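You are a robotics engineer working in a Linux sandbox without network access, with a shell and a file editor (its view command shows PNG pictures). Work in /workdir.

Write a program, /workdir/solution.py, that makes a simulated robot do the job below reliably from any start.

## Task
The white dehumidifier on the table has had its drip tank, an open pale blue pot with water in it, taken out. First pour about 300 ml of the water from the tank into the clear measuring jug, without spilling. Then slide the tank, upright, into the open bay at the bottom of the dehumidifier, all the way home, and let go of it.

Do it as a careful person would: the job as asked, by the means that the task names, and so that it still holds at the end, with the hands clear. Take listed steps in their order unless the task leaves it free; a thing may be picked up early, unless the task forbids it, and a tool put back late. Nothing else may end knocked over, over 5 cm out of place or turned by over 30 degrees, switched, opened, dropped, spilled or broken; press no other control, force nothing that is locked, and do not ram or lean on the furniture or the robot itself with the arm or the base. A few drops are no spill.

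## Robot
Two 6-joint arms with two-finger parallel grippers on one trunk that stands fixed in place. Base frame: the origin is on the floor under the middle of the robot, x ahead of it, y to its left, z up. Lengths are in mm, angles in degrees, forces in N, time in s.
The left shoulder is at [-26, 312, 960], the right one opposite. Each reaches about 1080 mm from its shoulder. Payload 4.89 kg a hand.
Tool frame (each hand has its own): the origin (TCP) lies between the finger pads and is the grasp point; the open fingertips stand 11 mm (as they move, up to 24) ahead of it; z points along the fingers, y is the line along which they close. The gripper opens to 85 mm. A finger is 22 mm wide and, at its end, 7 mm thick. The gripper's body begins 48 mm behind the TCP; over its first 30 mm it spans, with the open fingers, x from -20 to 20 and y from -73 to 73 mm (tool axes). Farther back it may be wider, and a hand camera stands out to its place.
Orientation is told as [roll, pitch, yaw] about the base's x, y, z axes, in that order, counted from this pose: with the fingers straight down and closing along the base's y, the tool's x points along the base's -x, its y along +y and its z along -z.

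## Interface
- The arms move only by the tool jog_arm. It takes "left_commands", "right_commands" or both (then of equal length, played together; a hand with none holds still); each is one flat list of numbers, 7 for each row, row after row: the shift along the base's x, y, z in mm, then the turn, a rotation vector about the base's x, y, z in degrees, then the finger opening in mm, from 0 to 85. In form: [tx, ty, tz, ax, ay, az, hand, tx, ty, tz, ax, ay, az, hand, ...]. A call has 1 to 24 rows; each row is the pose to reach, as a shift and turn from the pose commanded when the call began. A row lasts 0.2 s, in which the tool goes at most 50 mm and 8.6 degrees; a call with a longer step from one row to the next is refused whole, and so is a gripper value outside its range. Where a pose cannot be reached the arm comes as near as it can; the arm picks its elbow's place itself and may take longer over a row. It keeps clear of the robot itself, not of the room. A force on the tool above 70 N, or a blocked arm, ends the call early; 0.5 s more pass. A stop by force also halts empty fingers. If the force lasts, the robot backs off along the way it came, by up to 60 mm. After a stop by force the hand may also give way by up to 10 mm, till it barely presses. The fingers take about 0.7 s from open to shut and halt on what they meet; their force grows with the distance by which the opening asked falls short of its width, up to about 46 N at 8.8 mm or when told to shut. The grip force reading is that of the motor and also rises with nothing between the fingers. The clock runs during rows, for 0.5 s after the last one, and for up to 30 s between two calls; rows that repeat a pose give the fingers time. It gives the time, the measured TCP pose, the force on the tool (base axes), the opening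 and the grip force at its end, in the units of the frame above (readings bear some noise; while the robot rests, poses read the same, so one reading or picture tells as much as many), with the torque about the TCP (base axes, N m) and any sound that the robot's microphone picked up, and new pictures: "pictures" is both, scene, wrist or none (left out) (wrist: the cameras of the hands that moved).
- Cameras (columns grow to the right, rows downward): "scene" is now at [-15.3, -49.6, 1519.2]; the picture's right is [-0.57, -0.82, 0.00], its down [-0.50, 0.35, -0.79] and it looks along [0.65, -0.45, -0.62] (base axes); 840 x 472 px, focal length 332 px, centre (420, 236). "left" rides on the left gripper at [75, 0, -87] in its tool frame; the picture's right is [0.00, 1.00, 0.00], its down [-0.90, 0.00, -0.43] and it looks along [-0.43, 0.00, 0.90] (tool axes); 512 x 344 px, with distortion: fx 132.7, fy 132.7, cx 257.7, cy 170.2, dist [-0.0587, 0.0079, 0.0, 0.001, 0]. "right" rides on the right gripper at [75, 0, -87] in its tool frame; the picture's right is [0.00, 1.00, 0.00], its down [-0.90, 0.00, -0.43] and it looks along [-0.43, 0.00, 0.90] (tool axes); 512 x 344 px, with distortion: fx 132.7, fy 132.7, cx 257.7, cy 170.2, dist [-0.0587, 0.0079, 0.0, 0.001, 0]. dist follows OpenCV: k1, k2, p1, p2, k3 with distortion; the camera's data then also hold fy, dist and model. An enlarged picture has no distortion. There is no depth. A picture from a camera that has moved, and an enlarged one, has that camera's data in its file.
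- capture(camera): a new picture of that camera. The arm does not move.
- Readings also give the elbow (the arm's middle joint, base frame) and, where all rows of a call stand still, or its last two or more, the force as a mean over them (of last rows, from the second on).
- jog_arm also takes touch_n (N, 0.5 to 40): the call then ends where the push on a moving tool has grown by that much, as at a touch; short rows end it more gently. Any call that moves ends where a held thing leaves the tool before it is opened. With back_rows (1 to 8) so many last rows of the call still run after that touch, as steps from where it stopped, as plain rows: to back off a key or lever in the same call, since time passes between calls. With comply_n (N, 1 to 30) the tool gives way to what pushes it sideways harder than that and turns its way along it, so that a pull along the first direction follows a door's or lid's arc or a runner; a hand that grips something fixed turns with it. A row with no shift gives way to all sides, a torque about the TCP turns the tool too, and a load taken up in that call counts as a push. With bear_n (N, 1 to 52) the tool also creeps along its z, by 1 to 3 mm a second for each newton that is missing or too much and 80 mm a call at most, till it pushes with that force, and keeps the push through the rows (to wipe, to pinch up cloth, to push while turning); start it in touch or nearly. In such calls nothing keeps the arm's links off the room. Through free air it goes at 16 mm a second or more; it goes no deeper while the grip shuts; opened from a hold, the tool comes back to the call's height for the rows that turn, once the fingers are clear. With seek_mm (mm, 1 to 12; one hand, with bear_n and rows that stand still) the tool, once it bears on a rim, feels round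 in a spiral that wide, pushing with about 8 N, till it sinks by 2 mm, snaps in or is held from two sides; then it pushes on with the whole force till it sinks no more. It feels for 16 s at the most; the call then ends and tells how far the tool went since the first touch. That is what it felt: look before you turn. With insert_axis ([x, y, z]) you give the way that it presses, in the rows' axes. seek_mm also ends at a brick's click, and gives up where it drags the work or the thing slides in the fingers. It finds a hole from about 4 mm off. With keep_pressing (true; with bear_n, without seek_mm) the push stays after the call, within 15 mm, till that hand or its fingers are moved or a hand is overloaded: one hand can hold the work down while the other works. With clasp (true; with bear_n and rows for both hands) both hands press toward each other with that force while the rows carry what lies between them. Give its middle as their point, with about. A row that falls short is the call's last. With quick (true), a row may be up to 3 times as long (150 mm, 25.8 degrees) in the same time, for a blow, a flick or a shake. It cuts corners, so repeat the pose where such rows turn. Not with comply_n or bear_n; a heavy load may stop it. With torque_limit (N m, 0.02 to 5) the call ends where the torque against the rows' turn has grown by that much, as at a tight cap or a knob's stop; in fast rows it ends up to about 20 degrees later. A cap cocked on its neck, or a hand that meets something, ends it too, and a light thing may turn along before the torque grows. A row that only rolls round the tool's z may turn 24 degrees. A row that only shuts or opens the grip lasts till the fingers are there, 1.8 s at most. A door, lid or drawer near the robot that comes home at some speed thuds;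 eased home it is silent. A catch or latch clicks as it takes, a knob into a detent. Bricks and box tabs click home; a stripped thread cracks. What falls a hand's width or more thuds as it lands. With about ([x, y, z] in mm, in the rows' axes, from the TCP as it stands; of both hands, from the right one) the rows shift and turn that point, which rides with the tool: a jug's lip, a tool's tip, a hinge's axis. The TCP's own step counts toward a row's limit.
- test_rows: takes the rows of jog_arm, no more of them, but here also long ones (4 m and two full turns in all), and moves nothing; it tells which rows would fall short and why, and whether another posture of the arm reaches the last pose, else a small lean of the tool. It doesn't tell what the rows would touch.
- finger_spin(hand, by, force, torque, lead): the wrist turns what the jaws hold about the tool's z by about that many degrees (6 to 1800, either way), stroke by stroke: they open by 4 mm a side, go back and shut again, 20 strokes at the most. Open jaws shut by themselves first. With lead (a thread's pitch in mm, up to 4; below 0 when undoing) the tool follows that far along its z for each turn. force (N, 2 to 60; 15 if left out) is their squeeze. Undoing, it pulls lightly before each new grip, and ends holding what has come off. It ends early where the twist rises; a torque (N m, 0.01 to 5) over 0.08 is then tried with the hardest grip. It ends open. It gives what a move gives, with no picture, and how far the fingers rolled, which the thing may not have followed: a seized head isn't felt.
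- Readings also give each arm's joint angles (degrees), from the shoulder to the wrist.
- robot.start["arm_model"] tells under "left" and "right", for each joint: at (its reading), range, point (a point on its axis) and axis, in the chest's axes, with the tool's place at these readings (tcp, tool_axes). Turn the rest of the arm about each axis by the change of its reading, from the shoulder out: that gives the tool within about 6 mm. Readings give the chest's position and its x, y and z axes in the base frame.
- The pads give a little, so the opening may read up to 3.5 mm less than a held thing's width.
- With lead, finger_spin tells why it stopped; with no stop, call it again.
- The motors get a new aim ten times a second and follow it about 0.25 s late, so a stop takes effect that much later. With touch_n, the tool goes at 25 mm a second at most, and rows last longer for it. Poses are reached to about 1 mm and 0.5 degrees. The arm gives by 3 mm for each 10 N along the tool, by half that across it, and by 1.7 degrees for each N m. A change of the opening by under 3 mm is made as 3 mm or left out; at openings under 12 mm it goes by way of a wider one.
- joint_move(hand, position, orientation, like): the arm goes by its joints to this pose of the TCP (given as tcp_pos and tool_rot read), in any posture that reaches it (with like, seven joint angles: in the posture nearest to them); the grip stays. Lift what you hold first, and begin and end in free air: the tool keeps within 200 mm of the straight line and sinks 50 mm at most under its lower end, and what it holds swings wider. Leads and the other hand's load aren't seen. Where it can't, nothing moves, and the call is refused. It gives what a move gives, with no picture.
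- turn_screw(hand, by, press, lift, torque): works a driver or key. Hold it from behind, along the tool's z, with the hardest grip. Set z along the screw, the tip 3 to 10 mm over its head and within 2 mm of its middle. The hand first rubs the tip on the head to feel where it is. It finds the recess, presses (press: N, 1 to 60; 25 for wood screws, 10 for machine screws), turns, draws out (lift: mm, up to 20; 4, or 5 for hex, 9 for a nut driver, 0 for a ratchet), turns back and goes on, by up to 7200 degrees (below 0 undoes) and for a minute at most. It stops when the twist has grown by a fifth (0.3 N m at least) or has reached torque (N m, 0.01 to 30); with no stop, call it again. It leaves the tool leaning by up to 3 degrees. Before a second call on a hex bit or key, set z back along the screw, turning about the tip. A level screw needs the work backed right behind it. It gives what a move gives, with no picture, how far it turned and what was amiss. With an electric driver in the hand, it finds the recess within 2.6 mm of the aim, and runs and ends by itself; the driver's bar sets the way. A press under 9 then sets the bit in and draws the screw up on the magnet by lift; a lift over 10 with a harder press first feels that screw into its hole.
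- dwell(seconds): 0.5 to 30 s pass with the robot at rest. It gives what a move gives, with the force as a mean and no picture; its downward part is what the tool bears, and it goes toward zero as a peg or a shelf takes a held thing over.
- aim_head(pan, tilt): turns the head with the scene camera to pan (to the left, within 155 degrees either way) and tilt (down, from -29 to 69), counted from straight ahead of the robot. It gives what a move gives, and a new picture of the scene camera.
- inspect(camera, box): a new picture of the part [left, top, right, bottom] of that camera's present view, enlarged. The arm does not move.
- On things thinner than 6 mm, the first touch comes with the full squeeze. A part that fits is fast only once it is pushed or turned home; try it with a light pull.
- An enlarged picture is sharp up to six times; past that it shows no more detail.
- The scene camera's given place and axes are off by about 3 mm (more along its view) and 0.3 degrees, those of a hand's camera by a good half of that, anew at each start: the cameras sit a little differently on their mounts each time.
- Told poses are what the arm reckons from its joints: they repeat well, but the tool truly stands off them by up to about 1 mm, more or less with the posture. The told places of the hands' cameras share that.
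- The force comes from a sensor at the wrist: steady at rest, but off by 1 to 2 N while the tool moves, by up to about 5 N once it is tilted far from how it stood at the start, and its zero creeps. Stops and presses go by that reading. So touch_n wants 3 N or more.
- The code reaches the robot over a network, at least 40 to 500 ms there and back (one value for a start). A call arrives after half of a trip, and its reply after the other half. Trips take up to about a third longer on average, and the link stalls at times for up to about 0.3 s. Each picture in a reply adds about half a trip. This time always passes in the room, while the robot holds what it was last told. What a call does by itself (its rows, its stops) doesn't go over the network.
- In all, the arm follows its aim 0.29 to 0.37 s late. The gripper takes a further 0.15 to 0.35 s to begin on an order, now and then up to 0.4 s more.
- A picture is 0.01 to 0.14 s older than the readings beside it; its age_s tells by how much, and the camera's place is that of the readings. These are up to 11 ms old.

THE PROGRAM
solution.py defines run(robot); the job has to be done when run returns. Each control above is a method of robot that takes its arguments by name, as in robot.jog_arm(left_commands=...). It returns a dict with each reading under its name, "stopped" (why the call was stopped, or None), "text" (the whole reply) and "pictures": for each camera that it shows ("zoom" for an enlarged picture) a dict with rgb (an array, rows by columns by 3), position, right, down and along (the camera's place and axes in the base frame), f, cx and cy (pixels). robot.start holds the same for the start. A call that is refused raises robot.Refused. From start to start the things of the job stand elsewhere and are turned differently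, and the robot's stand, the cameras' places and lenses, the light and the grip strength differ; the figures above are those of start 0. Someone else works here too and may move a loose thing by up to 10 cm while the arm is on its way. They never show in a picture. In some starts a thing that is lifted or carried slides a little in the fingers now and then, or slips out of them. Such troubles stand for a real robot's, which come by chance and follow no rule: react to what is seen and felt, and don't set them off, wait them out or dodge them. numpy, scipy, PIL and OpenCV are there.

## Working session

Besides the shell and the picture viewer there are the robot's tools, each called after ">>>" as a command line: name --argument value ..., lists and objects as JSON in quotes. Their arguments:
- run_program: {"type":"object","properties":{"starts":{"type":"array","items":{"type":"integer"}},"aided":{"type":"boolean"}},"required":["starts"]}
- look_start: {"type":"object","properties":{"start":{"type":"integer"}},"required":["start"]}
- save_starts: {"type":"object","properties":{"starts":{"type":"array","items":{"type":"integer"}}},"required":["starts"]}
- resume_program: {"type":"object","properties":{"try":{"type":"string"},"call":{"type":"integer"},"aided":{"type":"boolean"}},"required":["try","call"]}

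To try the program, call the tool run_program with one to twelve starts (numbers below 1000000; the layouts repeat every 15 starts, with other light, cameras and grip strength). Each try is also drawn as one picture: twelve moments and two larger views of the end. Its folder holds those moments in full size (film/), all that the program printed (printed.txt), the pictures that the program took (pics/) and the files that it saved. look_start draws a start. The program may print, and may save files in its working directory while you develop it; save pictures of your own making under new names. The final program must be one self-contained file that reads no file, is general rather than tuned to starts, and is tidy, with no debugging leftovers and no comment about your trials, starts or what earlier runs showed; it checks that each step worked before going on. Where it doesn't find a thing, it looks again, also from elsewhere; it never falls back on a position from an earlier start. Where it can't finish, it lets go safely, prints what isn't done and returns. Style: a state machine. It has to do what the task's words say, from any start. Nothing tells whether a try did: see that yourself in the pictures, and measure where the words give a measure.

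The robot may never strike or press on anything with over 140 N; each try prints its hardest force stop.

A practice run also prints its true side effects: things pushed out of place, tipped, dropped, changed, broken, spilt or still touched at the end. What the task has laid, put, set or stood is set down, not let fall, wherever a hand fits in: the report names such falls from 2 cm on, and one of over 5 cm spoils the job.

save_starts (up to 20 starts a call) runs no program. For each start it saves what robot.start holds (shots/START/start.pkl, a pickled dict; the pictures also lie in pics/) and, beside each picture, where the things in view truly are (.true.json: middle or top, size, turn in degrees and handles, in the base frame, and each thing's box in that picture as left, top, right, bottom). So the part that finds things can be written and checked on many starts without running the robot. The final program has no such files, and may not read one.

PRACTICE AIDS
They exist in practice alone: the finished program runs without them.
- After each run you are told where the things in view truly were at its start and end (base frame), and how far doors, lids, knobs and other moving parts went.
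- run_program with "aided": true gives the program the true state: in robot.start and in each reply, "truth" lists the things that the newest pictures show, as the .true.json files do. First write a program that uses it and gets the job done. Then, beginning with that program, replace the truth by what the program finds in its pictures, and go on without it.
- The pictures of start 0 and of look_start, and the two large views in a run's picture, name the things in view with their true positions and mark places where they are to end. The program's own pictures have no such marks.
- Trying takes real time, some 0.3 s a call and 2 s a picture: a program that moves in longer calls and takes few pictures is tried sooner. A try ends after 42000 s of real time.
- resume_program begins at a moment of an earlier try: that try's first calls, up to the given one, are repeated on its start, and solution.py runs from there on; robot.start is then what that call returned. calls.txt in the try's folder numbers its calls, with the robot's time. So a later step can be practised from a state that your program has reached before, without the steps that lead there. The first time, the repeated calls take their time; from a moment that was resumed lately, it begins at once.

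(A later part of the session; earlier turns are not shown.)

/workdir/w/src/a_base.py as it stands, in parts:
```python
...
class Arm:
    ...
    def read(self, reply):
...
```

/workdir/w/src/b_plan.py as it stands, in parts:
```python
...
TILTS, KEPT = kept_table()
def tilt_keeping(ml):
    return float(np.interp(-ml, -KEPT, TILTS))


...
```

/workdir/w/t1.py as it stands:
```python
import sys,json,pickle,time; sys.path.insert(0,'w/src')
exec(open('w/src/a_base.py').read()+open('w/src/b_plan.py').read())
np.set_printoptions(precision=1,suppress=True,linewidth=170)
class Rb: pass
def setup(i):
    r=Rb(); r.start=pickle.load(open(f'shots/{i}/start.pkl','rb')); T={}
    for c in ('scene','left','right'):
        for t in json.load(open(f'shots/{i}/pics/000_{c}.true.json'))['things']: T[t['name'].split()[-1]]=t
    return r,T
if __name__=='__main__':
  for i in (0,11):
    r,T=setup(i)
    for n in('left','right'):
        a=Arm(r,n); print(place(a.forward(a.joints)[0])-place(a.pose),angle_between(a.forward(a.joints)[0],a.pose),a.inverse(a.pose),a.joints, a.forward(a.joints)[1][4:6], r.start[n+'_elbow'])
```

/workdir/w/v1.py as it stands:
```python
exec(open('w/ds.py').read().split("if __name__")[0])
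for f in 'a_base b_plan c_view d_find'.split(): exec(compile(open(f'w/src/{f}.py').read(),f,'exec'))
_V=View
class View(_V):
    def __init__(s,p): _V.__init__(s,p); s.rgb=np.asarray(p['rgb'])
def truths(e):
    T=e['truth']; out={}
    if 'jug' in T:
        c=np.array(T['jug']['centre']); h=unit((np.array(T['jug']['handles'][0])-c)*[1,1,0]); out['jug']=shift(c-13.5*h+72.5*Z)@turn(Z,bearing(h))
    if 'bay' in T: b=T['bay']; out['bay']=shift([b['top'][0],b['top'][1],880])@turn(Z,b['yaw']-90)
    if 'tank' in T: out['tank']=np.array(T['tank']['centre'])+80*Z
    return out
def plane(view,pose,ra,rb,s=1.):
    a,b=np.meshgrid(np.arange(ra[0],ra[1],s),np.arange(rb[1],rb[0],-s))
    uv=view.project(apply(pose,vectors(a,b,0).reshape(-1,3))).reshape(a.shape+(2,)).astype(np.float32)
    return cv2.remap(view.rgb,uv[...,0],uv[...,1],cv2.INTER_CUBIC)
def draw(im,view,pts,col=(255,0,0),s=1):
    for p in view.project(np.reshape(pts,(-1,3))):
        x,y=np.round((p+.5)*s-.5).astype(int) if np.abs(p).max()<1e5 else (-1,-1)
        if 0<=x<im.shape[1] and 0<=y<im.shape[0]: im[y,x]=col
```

View /workdir/start0/pics/000_scene.png

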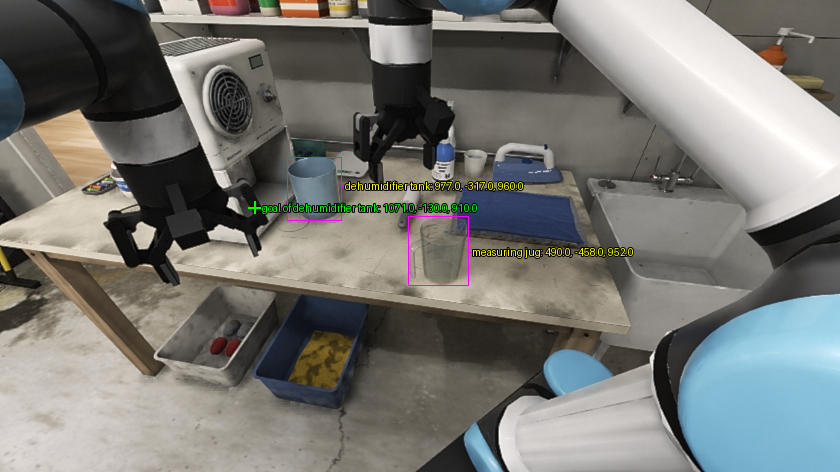

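```bash
cd /workdir && for i in 1 4 5 6; do echo "=== $i"; cat runs/018_start$i/printed.txt | cut -c1-230; done; ls runs/018_start4
```

```text
=== 1
call 19 t=19.2 surveyed water 0 poured 0 true tilt 0 tank [ 338.  -101.8   80. ] load -0.9
call 25 t=31.6 tank seen water 0 poured 0 true tilt 0 tank [ 338.  -101.8   80. ] load -0.01
  ~~ call 30 jog_arm t=39.0 in hand [-26.8 -67.5  50.1] tilt 2 0.6 open 7.5
call 34 t=45.8 hold open 7.5 water 391 poured 0 true tilt 1 tank [ 338.  -103.2  152. ] load 4.59
call 37 t=52.0 plan [np.float64(225.0), np.float64(-165.0)] [ 577.7 -155.   231.2] water 391 poured 0 true tilt 1 tank [507.  -84.1 151. ] load 5.0
call 39 t=58.0 hold open 7.5 water 391 poured 0 true tilt 1 tank [ 576.3 -154.9  153. ] load 5.0
call 42 t=65.0 hold open 7.5 water 391 poured 0 true tilt 54 tank [ 647.  -154.9  217. ] load 6.2
call 55 t=97.0 pouring 76.07422544038093 water 391 poured 0 true tilt 75 tank [ 666.1 -154.1  223. ] load 5.2
call 67 t=123.6 poured 76.07422544038093 1.5779645231282018 water 223 poured 167 true tilt 54 tank [ 645.6 -154.9  216. ] load 4.32
call 71 t=138.9 pouring 82.96507973938589 water 223 poured 167 true tilt 82 tank [ 673.2 -154.1  224. ] load 4.2
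call 83 t=166.3 poured 82.96507973938589 0.5468928184622541 water 76 poured 314 true tilt 54 tank [ 645.6 -154.9  216. ] load 2.98
call 85 t=171.4 hold open 7.5 water 76 poured 314 true tilt 1 tank [ 577.  -154.1  153. ] load 2.0
call 85 t=171.4 plan entry [ 63.  -0. 197.] 26.999999999999996 [  -0.3   55.9   31.   114.6   95.7 -162.9] water 76 poured 314 true tilt 1 tank [ 577.  -154.1  153. ] load 2.0
call 88 t=183.7 hold open 7.5 water 76 poured 314 true tilt 1 tank [189.5   1.4 152. ] load 2.9
call 91 t=190.7 hold open 7.5 water 76 poured 314 true tilt 2 tank [ 65.1  -0.  118. ] load 2.2
  .. call 92 jog_arm t=192.9 {} stopped in row 7 (right hand): the force on the tool changed by as much as was asked; the commanded pose now lies on the row's line, as far along as the tool got
call 95 t=197.1 tank seen water 76 poured 314 true tilt 0 tank [ 62.2   1.4 110. ] load -0.5
call 97 t=203.6 before push water 76 poured 314 true tilt 0 tank [ 62.2   1.4 110. ] load 0.7
  !! call 98 jog_arm t=209.6 tank moved [57. 57.  3.] 0.0 tilt 2
  .. call 98 jog_arm t=209.6 {} stopped in row 22 (right hand): the force on the tool changed by as much as was asked; the commanded pose now lies on the row's line, as far along as the tool got
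call 98 t=209.6 pushed True [47.3  1.1 82. ] [44.5 -0.  81.3] water 76 poured 314 true tilt 2 tank [-18.4   1.4 113. ] load 0.8
  !! call 99 jog_arm t=211.9 tank moved [-3. -2. -3.] 0.0 tilt 0
=== 4
call 19 t=23.0 surveyed water 0 poured 0 true tilt 0 tank [251.7  69.3  80. ] load 0.8
call 25 t=39.0 tank seen water 0 poured 0 true tilt 0 tank [251.7  69.3  80. ] load 0.04
  ~~ call 30 jog_arm t=46.9 in hand [-28.9 -67.   50.4] tilt 2 0.6 open 7.2
call 34 t=54.3 hold open 7.2 water 476 poured 0 true tilt 1 tank [251.   67.2 151. ] load 6.12
call 37 t=61.9 plan [np.float64(217.5), np.float64(-165.0)] [ 532.  -183.7  231.2] water 476 poured 0 true tilt 1 tank [486.5 -72.1 149. ] load 5.4
call 39 t=68.2 hold open 7.2 water 476 poured 0 true tilt 1 tank [ 528.9 -183.8  152. ] load 4.5
call 42 t=75.5 hold open 7.2 water 476 poured 0 true tilt 51 tank [ 595.4 -192.3  216. ] load 5.7
call 55 t=108.8 pouring 72.48122602675635 water 476 poured 0 true tilt 71 tank [ 613.1 -194.5  222. ] load 5.0
call 67 t=137.1 poured 72.48122602675635 4.958527273993596 water 398 poured 78 true tilt 51 tank [ 595.4 -192.3  215. ] load 4.94
  ~~ call 69 jog_arm t=145.7 in hand [-27.  -67.9  52.4] tilt 69 70.4 open 7.2
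call 71 t=156.8 pouring 81.71578286062189 water 398 poured 78 true tilt 81 tank [ 621.5 -195.9  224. ] load 3.3
call 83 t=185.8 poured 81.71578286062189 4.878376871299281 water 174 poured 302 true tilt 51 tank [ 596.1 -193.   216. ] load 2.23
call 85 t=190.8 hold open 7.2 water 174 poured 302 true tilt 1 tank [ 528.2 -184.6  151. ] load 2.2
call 85 t=190.8 plan entry [ 63.  -0. 197.] 21.000000000000004 [  -5.1   30.1   76.   133.6   96.2 -161.8] water 174 poured 302 true tilt 1 tank [ 528.2 -184.6  151. ] load 2.2
call 88 t=204.4 hold open 7.2 water 174 poured 302 true tilt 1 tank [188.1  -0.  151. ] load 4.1
call 91 t=211.9 hold open 7.2 water 174 poured 302 true tilt 2 tank [ 64.3   0.7 119. ] load 5.0
  .. call 92 jog_arm t=213.5 {} stopped in row 4 (right hand): the force on the tool changed by as much as was asked; the commanded pose now lies on the row's line, as far along as the tool got
  ~~ call 93 jog_arm t=215.2 in hand [-27.6 -70.9  47.9] tilt 0 0.6 open 39.2
enter_bay: the right arm fell short of its aim
=== 5
call 19 t=20.4 surveyed water 0 poured 0 true tilt 0 tank [225.6 -64.3  80. ] load -0.3
call 25 t=33.0 tank seen water 0 poured 0 true tilt 0 tank [225.6 -64.3  80. ] load 0.76
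  !! call 29 jog_arm t=38.8 tank moved [ 2. -3.  1.] 1.0 tilt 0
  ~~ call 30 jog_arm t=40.8 in hand [-28.4 -66.9  50. ] tilt 2 0.5 open 5.5
call 34 t=48.8 hold open 5.5 water 473 poured 0 true tilt 1 tank [226.3 -62.2 150. ] load 6.89
call 38 t=61.6 plan [np.float64(232.5), np.float64(-165.0)] [ 409.9 -184.8  231.2] water 473 poured 0 true tilt 1 tank [365.6 -19.1 151. ] load 4.7
call 40 t=67.1 hold open 5.5 water 473 poured 0 true tilt 1 tank [ 406.6 -183.1  152. ] load 5.6
call 43 t=74.3 hold open 5.5 water 473 poured 0 true tilt 50 tank [ 475.2 -176.8  216. ] load 8.2
call 56 t=106.4 pouring 72.61510864827864 water 473 poured 0 true tilt 71 tank [ 492.9 -174.7  222. ] load 6.7
call 68 t=134.2 poured 72.61510864827864 2.7988471004638455 water 338 poured 135 true tilt 51 tank [ 474.5 -176.1  217. ] load 5.24
call 72 t=150.7 pouring 79.66000081600154 water 338 poured 135 true tilt 78 tank [ 499.9 -173.2  223. ] load 5.2
call 84 t=179.0 poured 79.66000081600154 2.1156622667983527 water 159 poured 313 true tilt 50 tank [ 474.5 -177.5  216. ] load 3.81
call 86 t=184.0 hold open 5.5 water 159 poured 313 true tilt 2 tank [ 408.  -184.6  153. ] load 2.3
call 86 t=184.0 plan entry [ 63.  -0. 197.] 29.999999999999996 [   4.1   60.3   22.5  110.3   96.3 -161.7] water 159 poured 313 true tilt 2 tank [ 408.  -184.6  153. ] load 2.3
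call 89 t=196.3 hold open 5.5 water 159 poured 313 true tilt 2 tank [190.2   0.7 152. ] load 2.9
call 92 t=203.6 hold open 5.5 water 159 poured 313 true tilt 2 tank [ 64.3   2.1 120. ] load 3.4
  .. call 93 jog_arm t=204.6 {} stopped in row 1 (right hand): the force on the tool changed by as much as was asked; the commanded pose now lies on the row's line, as far along as the tool got
  ~~ call 94 jog_arm t=206.5 in hand [-28.7 -67.   59.8] tilt 0 1.0 open 39.6
call 96 t=209.5 tank seen water 159 poured 313 true tilt 0 tank [ 62.9   4.9 110. ] load 0.2
call 98 t=216.2 before push water 159 poured 313 true tilt 0 tank [ 62.9   4.9 110. ] load 1.9
  !! call 99 jog_arm t=222.2 tank moved [56. 60.  3.] 3.0 tilt 2
  .. call 99 jog_arm t=222.2 {} stopped in row 22 (right hand): the force on the tool changed by as much as was asked; the commanded pose now lies on the row's line, as far along as the tool got
call 99 t=222.2 pushed True [48.4  2.1 82.3] [43.9 -0.  82.1] water 159 poured 313 true tilt 2 tank [-19.1   2.1 113. ] load 0.3
  !! call 100 jog_arm t=224.6 tank moved [-3. -2. -3.] -1.0 tilt 0
=== 6
call 19 t=21.6 surveyed water 0 poured 0 true tilt 0 tank [240.4 -91.9  80. ] load -0.4
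call 25 t=35.1 tank seen water 0 poured 0 true tilt 0 tank [240.4 -91.9  80. ] load -1.22
  !! call 29 jog_arm t=40.7 tank moved [-3.  2.  0.] 2.0 tilt 0
  ~~ call 30 jog_arm t=42.8 in hand [-63.4 -54.8 112.4] tilt 0 1.0 open 0.0
  .. call 30 jog_arm t=42.8 {} stopped in row 6 (right hand): the held thing left the tool; the commanded pose is now the measured one
pick: the right arm was stopped: stopped in row 6 (right hand): the held thing left the tool; the commanded pose is now the measured one
calls.txt
data.pkl
film
film.png
pics
printed.txt
solution.py
times.txt
```

```bash
cd /workdir && cat runs/018_start4/calls.txt | cut -c1-260 | tail -30; cat runs/018_start4/times.txt | tr '\n' ' '; cat w/t2.py
```

```text
65 132.3 s jog_arm
66 134.7 s jog_arm
67 137.1 s jog_arm
68 140.1 s jog_arm
69 145.7 s jog_arm
70 151.4 s jog_arm
71 156.8 s jog_arm
72 157.0 s capture
73 161.7 s dwell
74 165.6 s jog_arm
75 166.6 s jog_arm
76 169.0 s jog_arm
77 171.4 s jog_arm
78 173.8 s jog_arm
79 176.2 s jog_arm
80 178.6 s jog_arm
81 181.0 s jog_arm
82 183.4 s jog_arm
83 185.8 s jog_arm
84 190.8 s jog_arm
85 191.1 s capture
86 199.1 s jog_arm
87 204.4 s jog_arm
88 204.5 s capture
89 206.1 s jog_arm
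90 211.9 s jog_arm
91 212.1 s capture
92 213.5 s jog_arm
93 215.2 s jog_arm
94 218.4 s jog_arm
(1, 'jog_arm', 2.4, 3.4) (2, 'jog_arm', 6.4, 5.0) (3, 'capture', None, 2.0) (4, 'capture', None, 1.0) (5, 'inspect', None, 0.7) (6, 'inspect', None, 1.2) (7, 'capture', None, 1.1) (8, 'jog_arm', 11.8, 5.0) (9, 'inspect', None, 0.9) (10, 'jog_arm', 13.5, 1.6) (11, 'inspect', None, 1.3) (12, 'jog_arm', 17.6, 4.5) (13, 'capture', None, 0.8) (14, 'inspect', None, 0.9) (15, 'jog_arm', 20.2, 2.5) (16, 'capture', None, 1.4) (17, 'inspect', None, 0.8) (18, 'jog_arm', 23.0, 2.7) (19, 'inspect', None, 0.7) (20, 'jog_arm', 29.1, 6.9) (21, 'jog_arm', 31.6, 3.5) (22, 'jog_arm', 34.0, 3.0) (23, 'jog_arm', 36.5, 2.9) (24, 'jog_arm', 39.0, 3.4) (25, 'inspect', None, 0.9) (26, 'jog_arm', 40.7, 1.8) (27, 'jog_arm', 43.1, 2.9) (28, 'capture', None, 1.6) (29, 'jog_arm', 44.9, 2.8) (30, 'jog_arm', 46.9, 4.1) (31, 'jog_arm', 49.3, 4.4) (32, 'jog_arm', 51.7, 4.6) (33, 'jog_arm', 54.3, 4.6) (34, 'capture', None, 0.9) (35, 'jog_arm', 61.9, 14.3) (36, 'capture', None, 1.4) (37, 'inspect', None, 1.3) (38, 'jog_arm', 68.2, 12.4) (39, 'capture', None, 1.3) (40, 'jog_arm', 72.1, 7.5) (41, 'jog_arm', 75.5, 6.8) (42, 'capture', None, 1.6) (43, 'capture', None, 1.2) (44, 'capture', None, 1.2) (45, 'jog_arm', 78.7, 4.3) (46, 'jog_arm', 81.1, 4.4) (47, 'jog_arm', 83.5, 5.0) (48, 'jog_arm', 86.0, 4.5) (49, 'jog_arm', 88.4, 4.1) (50, 'jog_arm', 90.8, 4.9) (51, 'jog_arm', 93.2, 4.8) (52, 'jog_arm', 95.6, 4.7) (53, 'jog_arm', 98.2, 84.5) (54, 'jog_arm', 103.6, 652.9) (55, 'jog_arm', 108.8, 703.7) (56, 'capture', None, 33.8) (57, 'dwell', 113.7, 790.5) (58, 'jog_arm', 116.8, 296.8) (59, 'jog_arm', 117.8, 2.3) (60, 'jog_arm', 120.2, 4.8) (61, 'jog_arm', 122.6, 6.8) (62, 'jog_arm', 125.1, 5.4) (63, 'jog_arm', 127.5, 4.8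) (64, 'jog_arm', 129.9, 6.5) (65, 'jog_arm', 132.3, 5.0) (66, 'jog_arm', 134.7, 5.1) (67, 'jog_arm', 137.1, 5.7) (68, 'jog_arm', 140.1, 99.0) (69, 'jog_arm', 145.7, 580.8) (70, 'jog_arm', 151.4, 713.2) (71, 'jog_arm', 156.8, 908.1) (72, 'capture', None, 34.0) (73, 'dwell', 161.7, 633.1) (74, 'jog_arm', 165.6, 202.0) (75, 'jog_arm', 166.6, 4.7) (76, 'jog_arm', 169.0, 6.2) (77, 'jog_arm', 171.4, 5.7) (78, 'jog_arm', 173.8, 5.5) (79, 'jog_arm', 176.2, 5.5) (80, 'jog_arm', 178.6, 7.0) (81, 'jog_arm', 181.0, 5.5) (82, 'jog_arm', 183.4, 5.4) (83, 'jog_arm', 185.8, 5.4) (84, 'jog_arm', 190.8, 14.0) (85, 'capture', None, 2.1) (86, 'jog_arm', 199.1, 19.2) (87, 'jog_arm', 204.4, 12.9) (88, 'capture', None, 1.5) (89, 'jog_arm', 206.1, 3.4) (90, 'jog_arm', 211.9, 13.8) (91, 'capture', None, 2.4) (92, 'jog_arm', 213.5, 4.6) (93, 'jog_arm', 215.2, 6.1) (94, 'jog_arm', 218.4, 9.7)exec(open('w/t1.py').read().split("if __name__")[0])
def bay_pose(b): return shift([b['top'][0],b['top'][1],880])@turn(Z,b['yaw']-90)
def layout(i):
    r,T=setup(i)
    if 'bay' in T: B=bay_pose(T['bay'])
    else:
        R=turn(Z,-45); B=shift(-R[:3,:3]@np.array([865,-900,-880.]))@R
    return r,T,B
if __name__=='__main__':
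    exec(open('w/vis.py').read())
    r,T,B=layout(9); c=load('shots/9/pics/000_scene'); im=c['rgb']
    for lo,hi in CASE_BOXES[:2]:
        for p in itertools.product(*zip(lo,hi)):
            uv=project(c,apply(B,np.array([p]))[0]); cv2.circle(im,tuple(int(x) for x in uv),2,(255,0,0),-1)
    save(cv2.resize(im,None,fx=2,fy=2))
```

```bash
cd /workdir && grep -h '!!' runs/0{14,15,16,17,18}*/printed.txt | cut -c1-150; python3 w/ds.py level
```

```text
  !! call 27 jog_arm t=45.0 tank moved [-4.  1.  0.] 2.0 tilt 0
  !! call 94 jog_arm t=239.8 tank moved [43. 58.  3.] 5.0 tilt 2
  !! call 95 jog_arm t=242.3 tank moved [-3. -4. -3.] -1.0 tilt 0
  !! call 98 jog_arm t=209.6 tank moved [57. 57.  3.] 0.0 tilt 2
  !! call 99 jog_arm t=211.9 tank moved [-3. -2. -3.] 0.0 tilt 0
  !! call 103 jog_arm t=275.4 tank moved [ 0. 90.  3.] 0.0 tilt 2
  !! call 104 jog_arm t=278.1 tank moved [-1. -3. -3.] 1.0 tilt 0
  !! call 29 jog_arm t=41.6 tank moved [-4. -1.  0.] 2.0 tilt 0
  !! call 100 jog_arm t=232.4 tank moved [79.  3.  3.] 6.0 tilt 2
  !! call 101 jog_arm t=234.7 tank moved [-3.  1. -3.] 0.0 tilt 0
  !! call 29 jog_arm t=41.3 tank moved [-3.  1.  0.] 1.0 tilt 0
  !! call 94 jog_arm t=210.2 tank moved [-6.  2.  0.] -1.0 tilt 0
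  !! call 98 jog_arm t=223.1 tank moved [59. 56.  3.] -1.0 tilt 3
  !! call 99 jog_arm t=225.4 tank moved [-3. -2. -3.] 0.0 tilt 0
  !! call 113 jog_arm t=264.7 tank moved [46. 64.  3.] -1.0 tilt 3
  !! call 114 jog_arm t=267.1 tank moved [-3. -2. -3.] 0.0 tilt 0
  !! call 29 jog_arm t=45.1 tank moved [-1. -4.  1.] 3.0 tilt 0
  !! call 99 jog_arm t=233.4 tank moved [57. 57.  3.] 5.0 tilt 3
  !! call 100 jog_arm t=235.8 tank moved [-3. -3. -3.] 0.0 tilt 0
  !! call 29 jog_arm t=38.8 tank moved [ 2. -3.  1.] 1.0 tilt 0
  !! call 99 jog_arm t=222.2 tank moved [56. 60.  3.] 3.0 tilt 2
  !! call 100 jog_arm t=224.6 tank moved [-3. -2. -3.] -1.0 tilt 0
  !! call 29 jog_arm t=40.7 tank moved [-3.  2.  0.] 2.0 tilt 0
  !! call 29 jog_arm t=39.4 tank moved [-2. -3.  0.] 3.0 tilt 0
  !! call 114 jog_arm t=262.9 tank moved [57. 56.  3.] 0.0 tilt 3
  !! call 115 jog_arm t=265.2 tank moved [-4. -3. -3.] 0.0 tilt 0
  !! call 8 jog_arm t=9.9 jug moved [ 533. -261.  597.] 23.0 tilt 0
  !! call 10 jog_arm t=11.5 jug moved [-533.  261. -597.] -23.0 tilt 0
  !! call 29 jog_arm t=36.8 tank moved [-1.  5.  0.] 3.0 tilt 0
  !! call 101 jog_arm t=226.4 tank moved [51. 51.  3.] 2.0 tilt 2
  !! call 102 jog_arm t=228.7 tank moved [-3. -2. -3.] 0.0 tilt 0
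  !! call 29 jog_arm t=38.6 tank moved [-4. -1.  0.] 3.0 tilt 0
  !! call 115 jog_arm t=267.1 tank moved [-53.  54.   3.] -3.0 tilt 2
  !! call 116 jog_arm t=269.4 tank moved [ 2. -3. -3.] -1.0 tilt 0
```

View /workdir/w/a.png

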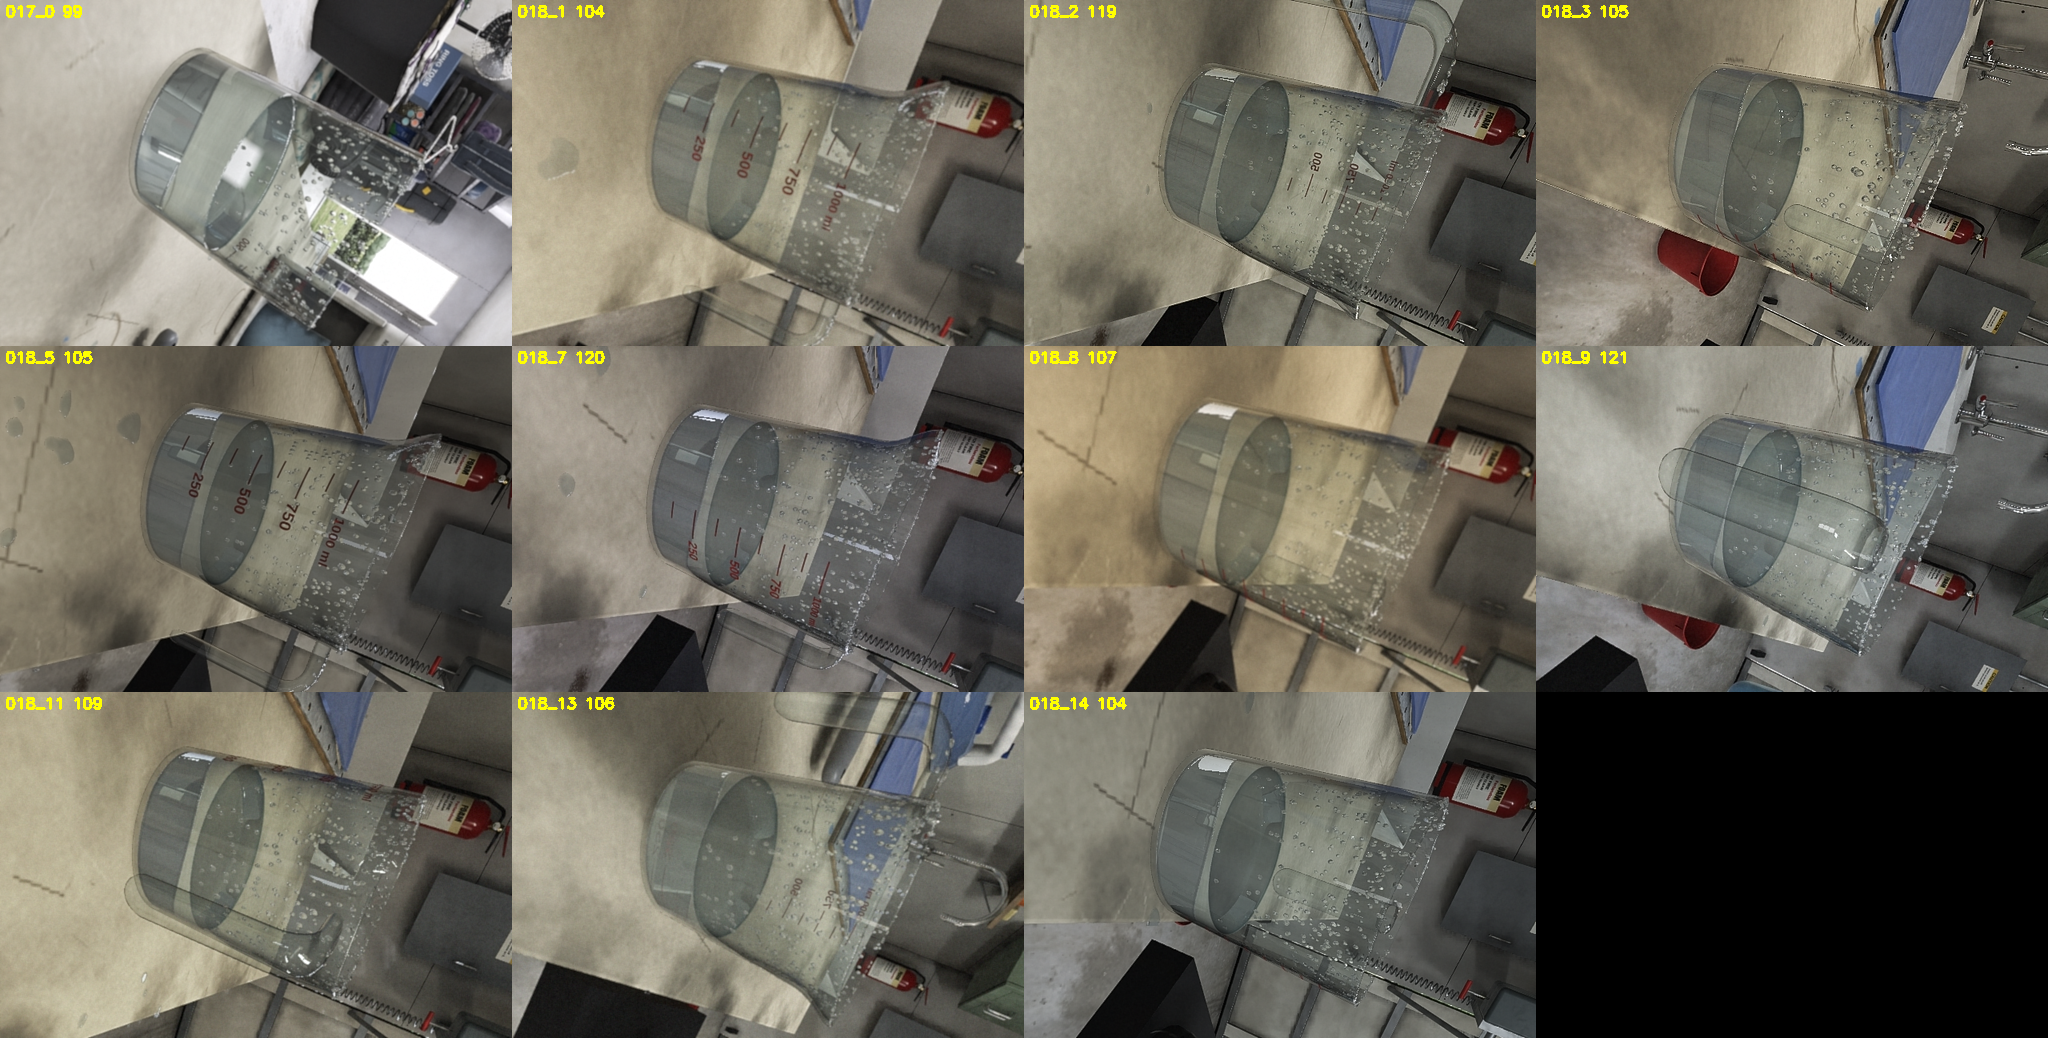

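```bash
cd /workdir && for f in runs/017*/printed.txt runs/018*/printed.txt; do echo $f; grep '~~' $f | cut -c1-150; done; python3 w/ds.py 'jug wide' 0
```

```text
runs/017_start0/printed.txt
  ~~ call 28 jog_arm t=47.3 in hand [-31.8 -68.1  49.8] tilt 1 0.3 open 6.7
  ~~ call 33 jog_arm t=60.4 in hand [-31.6 -65.4  50.1] tilt 1 0.1 open 6.7
  ~~ call 36 jog_arm t=68.8 in hand [-28.3 -66.9  49.7] tilt 23 24.9 open 6.5
  ~~ call 37 jog_arm t=72.3 in hand [-21.7 -70.   47.6] tilt 46 50.7 open 6.5
  ~~ call 48 jog_arm t=100.5 in hand [-18.2 -71.   48.5] tilt 59 65.3 open 6.0
  ~~ call 89 jog_arm t=223.5 in hand [-16.5 -73.5  55.2] tilt 1 0.2 open 39.6
runs/018_start1/printed.txt
  ~~ call 30 jog_arm t=39.0 in hand [-26.8 -67.5  50.1] tilt 2 0.6 open 7.5
runs/018_start11/printed.txt
  ~~ call 30 jog_arm t=51.0 in hand [-27.3 -68.   50.6] tilt 2 0.5 open 7.2
runs/018_start13/printed.txt
  ~~ call 30 jog_arm t=43.5 in hand [-30.2 -67.3  49.6] tilt 1 0.4 open 6.8
  ~~ call 41 jog_arm t=73.5 in hand [-22.6 -71.   46.3] tilt 46 51.0 open 6.5
  ~~ call 71 jog_arm t=149.7 in hand [-20.3 -72.4  46.5] tilt 72 77.6 open 6.5
  ~~ call 95 jog_arm t=217.4 in hand [-21.4 -74.9  50.8] tilt 1 0.2 open 40.0
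runs/018_start14/printed.txt
  ~~ call 30 jog_arm t=43.3 in hand [-28.  -66.9  50.4] tilt 2 0.6 open 7.2
  ~~ call 93 jog_arm t=207.2 in hand [-26.7 -69.9  49. ] tilt 0 0.6 open 40.1
runs/018_start2/printed.txt
  ~~ call 30 jog_arm t=44.0 in hand [-25.6 -68.1  52.3] tilt 1 0.0 open 7.3
  ~~ call 59 jog_arm t=113.1 in hand [-20.2 -68.6  55.4] tilt 52 54.1 open 6.3
  ~~ call 62 jog_arm t=120.2 in hand [-17.7 -68.4  58. ] tilt 51 53.8 open 5.9
  ~~ call 108 jog_arm t=248.7 in hand [-18.9 -66.1  63.4] tilt 0 0.6 open 39.5
runs/018_start3/printed.txt
  ~~ call 30 jog_arm t=47.3 in hand [-30.  -67.3  48.7] tilt 2 0.7 open 7.1
  ~~ call 42 capture t=73.8 in hand [-29.  -70.1  48.4] tilt 53 54.2 open 7.1
  ~~ call 86 jog_arm t=196.0 in hand [-26.4 -70.1  48.7] tilt 3 0.3 open 7.1
  ~~ call 88 jog_arm t=206.0 in hand [-26.5 -67.4  49.2] tilt 2 0.2 open 7.1
  ~~ call 94 jog_arm t=217.5 in hand [-26.  -70.3  50.8] tilt 0 0.2 open 40.5
runs/018_start4/printed.txt
  ~~ call 30 jog_arm t=46.9 in hand [-28.9 -67.   50.4] tilt 2 0.6 open 7.2
  ~~ call 69 jog_arm t=145.7 in hand [-27.  -67.9  52.4] tilt 69 70.4 open 7.2
  ~~ call 93 jog_arm t=215.2 in hand [-27.6 -70.9  47.9] tilt 0 0.6 open 39.2
runs/018_start5/printed.txt
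  ~~ call 30 jog_arm t=40.8 in hand [-28.4 -66.9  50. ] tilt 2 0.5 open 5.5
  ~~ call 94 jog_arm t=206.5 in hand [-28.7 -67.   59.8] tilt 0 1.0 open 39.6
runs/018_start6/printed.txt
  ~~ call 30 jog_arm t=42.8 in hand [-63.4 -54.8 112.4] tilt 0 1.0 open 0.0
runs/018_start7/printed.txt
  ~~ call 30 jog_arm t=41.3 in hand [-28.5 -67.8  49.6] tilt 2 0.5 open 7.3
  ~~ call 75 jog_arm t=157.5 in hand [-26.5 -69.3  48.6] tilt 51 53.5 open 7.3
runs/018_start8/printed.txt
  ~~ call 30 jog_arm t=38.8 in hand [-31.4 -67.1  49.2] tilt 1 0.2 open 6.7
  ~~ call 41 jog_arm t=64.1 in hand [-26.8 -68.6  48.5] tilt 23 25.4 open 6.4
  ~~ call 42 jog_arm t=67.7 in hand [-21.8 -71.8  45.9] tilt 46 51.7 open 6.7
  ~~ call 96 jog_arm t=211.1 in hand [-21.8 -76.4  50.5] tilt 1 0.2 open 40.0
runs/018_start9/printed.txt
  ~~ call 30 jog_arm t=40.5 in hand [-30.  -67.5  49.5] tilt 1 0.4 open 6.8
  ~~ call 40 jog_arm t=65.0 in hand [-26.9 -69.9  49. ] tilt 23 26.7 open 6.8
  ~~ call 49 jog_arm t=80.3 in hand [-25.6 -71.9  48.3] tilt 48 52.8 open 6.8
  ~~ call 58 jog_arm t=107.5 in hand [-23.4 -72.2  47.1] tilt 48 53.8 open 7.2
  ~~ call 110 jog_arm t=252.4 in hand [-24.8 -75.7  50.7] tilt 0 0.3 open 40.5
```

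View /workdir/w/a.png

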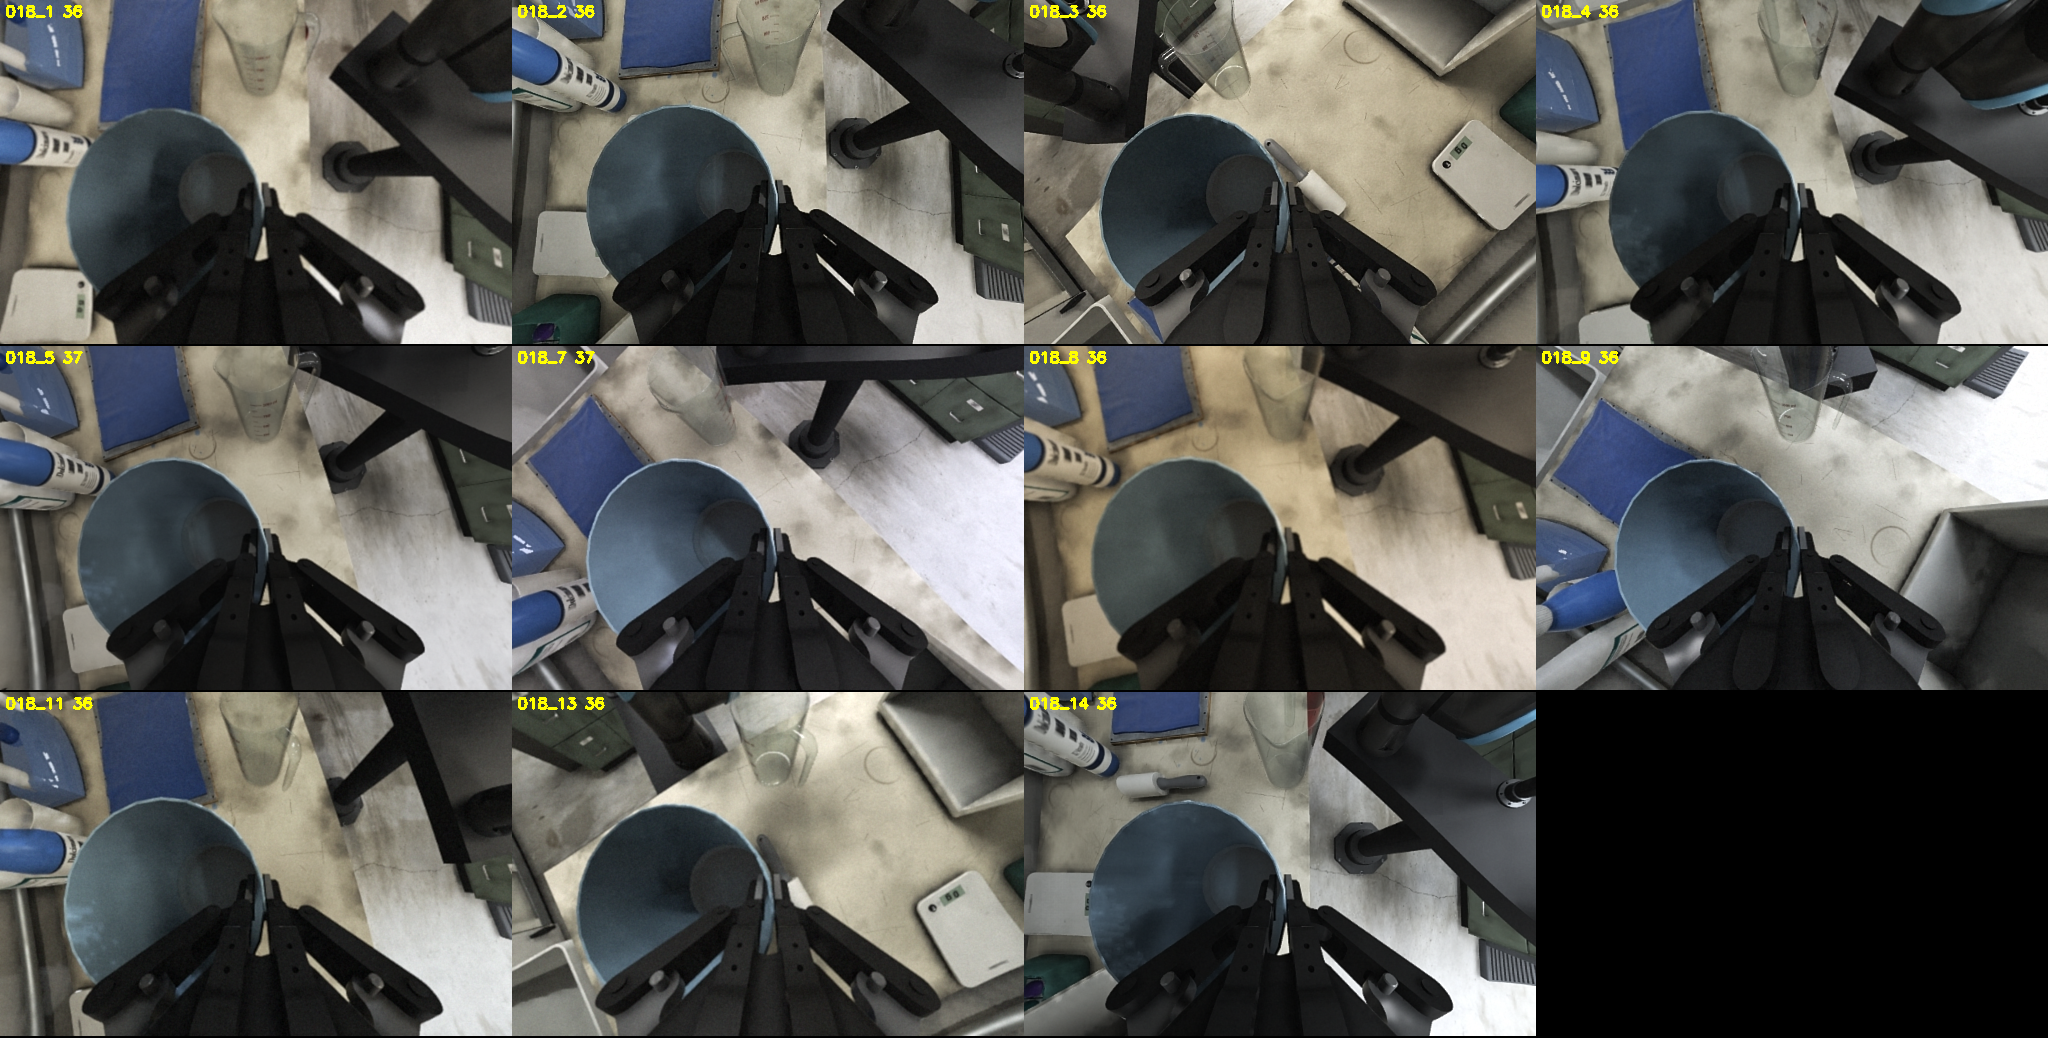

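```bash
cd /workdir && cat > w/p1.py <<'EOF'
exec(open('w/v1.py').read())
import re
R={}
for f in sorted(glob.glob('runs/018*/printed.txt')):
    L=open(f).read().split('\n'); w=[float(re.search(r'water (\d+)',l)[1]) for l in L if ' plan [' in l]
    P=[(float(re.search(r'poured ([\d.]+) ',l)[1]),float(re.search(r'water \d+ poured (\d+)',l)[1])) for l in L if re.search(r't=[\d.]+ poured',l)]
    TT=[float(re.search(r'true tilt (\d+)',l)[1]) for l in L if re.search(r't=[\d.]+ pouring',l)]
    if w: R[f[5:-12]]=(w[0],P,TT); print(f[5:-12],w[0],[(round(a,1),b,t) for (a,b),t in zip(P,TT)])
def outflow(water,tilt,D,H,pw=2,pace=1.25):
    tl=np.append(np.arange(tilt_keeping(water),tilt,pace*.1),[tilt]*int(H*10)); left=water
    for k in np.interp(tl,TILTS,KEPT): left-=D*50**(2-pw)*max(0,left-k)**pw*.1
    return water-left
from scipy.optimize import brentq
for D,H,pw in [(.0034,5.7,2),(.002,5.7,2),(.006,5.7,2),(.01,5.7,2),(.0034,5.7,1.5),(.006,5.7,1.5)]:
    E=[];L=[]
    for k,(w,P,TT) in R.items():
        prev=0;lag=None
        for t,p in P:
            g=p-prev
            if lag is not None: E.append(g-outflow(w-prev,t-lag,D,H,pw))
            try: lag=brentq(lambda l:outflow(w-prev,t-l,D,H,pw)-max(g,1),-15,20)
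            except: pass
            if prev==0: L.append(lag)
            prev=p
    print(D,H,pw,np.array(E),np.mean(E).round(1),np.std(E).round(1),'lags',np.array(L))
print(np.c_[TILTS,KEPT][55:92:3].T)
EOF
python3 w/p1.py
```

```text
018_start1 391.0 [(76.1, 167.0, 75.0), (83.0, 314.0, 82.0)]
018_start11 471.0 [(72.7, 171.0, 71.0), (78.2, 314.0, 77.0)]
018_start13 510.0 [(71.2, 22.0, 66.0), (82.1, 331.0, 76.0)]
018_start14 422.0 [(74.7, 144.0, 73.0), (82.1, 309.0, 80.0)]
018_start2 419.0 [(74.8, 138.0, 73.0), (82.5, 273.0, 79.0), (83.5, 292.0, 81.0)]
018_start3 406.0 [(75.4, 105.0, 74.0), (84.7, 310.0, 82.0)]
018_start4 476.0 [(72.5, 78.0, 71.0), (81.7, 302.0, 81.0)]
018_start5 473.0 [(72.6, 135.0, 71.0), (79.7, 313.0, 78.0)]
018_start7 471.0 [(72.7, 103.0, 71.0), (81.0, 283.0, 78.0), (81.1, 305.0, 79.0)]Traceback (most recent call last):
  File "/workdir/w/p1.py", line 6, in <module>
    P=[(float(re.search(r'poured ([\d.]+) ',l)[1]),float(re.search(r'water \d+ poured (\d+)',l)[1])) for l in L if re.search(r't=[\d.]+ poured',l)]
                                                         ~~~~~~~~~~~~~~~~~~~~~~~~~~~~~~~~~~~~~~^^^
TypeError: 'NoneType' object is not subscriptable
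```

```bash
cd /workdir && grep -h 'poured' runs/018_start8/printed.txt | cut -c1-160 | sed -n 6,12p; sed -i 's/water \\d+ poured (\\d+)/water -?\\d+ poured (-?\\d+)/' w/p1.py; python3 w/p1.py | tail -11
```

```text
call 43 t=67.7 hold open 6.7 water 490 poured 0 true tilt 46 tank [ 495.7 -103.9  217. ] load 8.4
call 56 t=99.4 pouring 71.92145516122923 water 490 poured 0 true tilt 66 tank [ 507.7 -117.4  219. ] load 8.9
call 68 t=126.6 poured 71.92145516122923 8.366631648498746 water 496 poured -5 true tilt 45 tank [ 497.1 -103.9  217. ] load 7.69
call 73 t=150.8 pouring 84.48035026924475 water 496 poured -5 true tilt 78 tank [ 515.5 -126.6  221. ] load 7.2
call 85 t=179.2 poured 84.48035026924475 8.583248541130317 water 195 poured 295 true tilt 45 tank [ 497.8 -103.2  217. ] load 5.19
call 87 t=184.1 hold open 6.7 water 195 poured 295 true tilt 6 tank [454.  -48.1 159. ] load 3.0
call 87 t=184.1 plan entry [ 63.  -0. 197.] 29.999999999999996 [   1.7   49.7   42.6  120.    95.2 -163.8] water 195 poured 295 true tilt 6 tank [454.  -48.1 15
018_start7 471.0 [(72.7, 103.0, 71.0), (81.0, 283.0, 78.0), (81.1, 305.0, 79.0)]
018_start8 490.0 [(71.9, -5.0, 66.0), (84.5, 295.0, 78.0)]
018_start9 458.0 [(73.2, 37.0, 68.0), (84.3, 280.0, 78.0), (84.6, 323.0, 79.0)]
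0.0034 5.7 2 [ 13.2  13.9  26.7   7.1 -28.7  -6.3   6.9  -1.9  11.4 -19.7   7.5 -12.5 -24.6  26.3] 1.4 17.0 lags [1.6 1.4 6.8 2.5 2.8 4.2 4.9 2.8 4.  8.1 6.5]
0.002 5.7 2 [ 16.9  15.7  37.8  11.2 -24.  -10.1  13.    4.9  14.8 -14.4   1.8   3.4 -15.1  20.9] 5.5 16.1 lags [0.9 0.7 6.5 1.8 2.1 3.5 4.4 2.1 3.4 8.1 6.1]
0.006 5.7 2 [ 10.5  12.   19.5   4.  -31.9  -3.2   2.9  -6.3   8.5 -23.2  11.9 -23.8 -30.5  30.8] -1.3 18.7 lags [2.2 1.8 7.  3.  3.3 4.6 5.2 3.2 4.4 8.2 6.8]
0.01 5.7 2 [  8.5  10.7  15.7   2.3 -33.8  -1.5   0.5  -8.5   7.  -25.2  14.7 -30.1 -33.9  33.2] -2.9 20.0 lags [2.5 2.1 7.2 3.3 3.6 4.9 5.5 3.5 4.7 8.2 7. ]
0.0034 5.7 1.5 [ 12.   12.7  34.4   6.9 -28.6 -11.    8.7   1.8  11.7 -17.9   2.1  -5.6 -18.5  20. ] 2.1 16.3 lags [1.5 1.2 7.  2.4 2.7 4.1 4.9 2.6 3.9 8.2 6.6]
0.006 5.7 1.5 [  8.8  10.6  20.7   2.9 -33.   -5.2   1.9  -6.3   7.7 -23.7  10.2 -24.4 -30.   28.6] -2.2 18.4 lags [2.3 1.9 7.2 3.1 3.4 4.7 5.4 3.3 4.5 8.3 7. ]
[[ 55.   58.   61.   64.   67.   70.   73.   76.   79.   82.   85.   88.   91. ]
 [794.4 681.1 574.8 476.  384.9 301.3 225.4 157.5  98.8  49.8  13.6   0.    0. ]]
```

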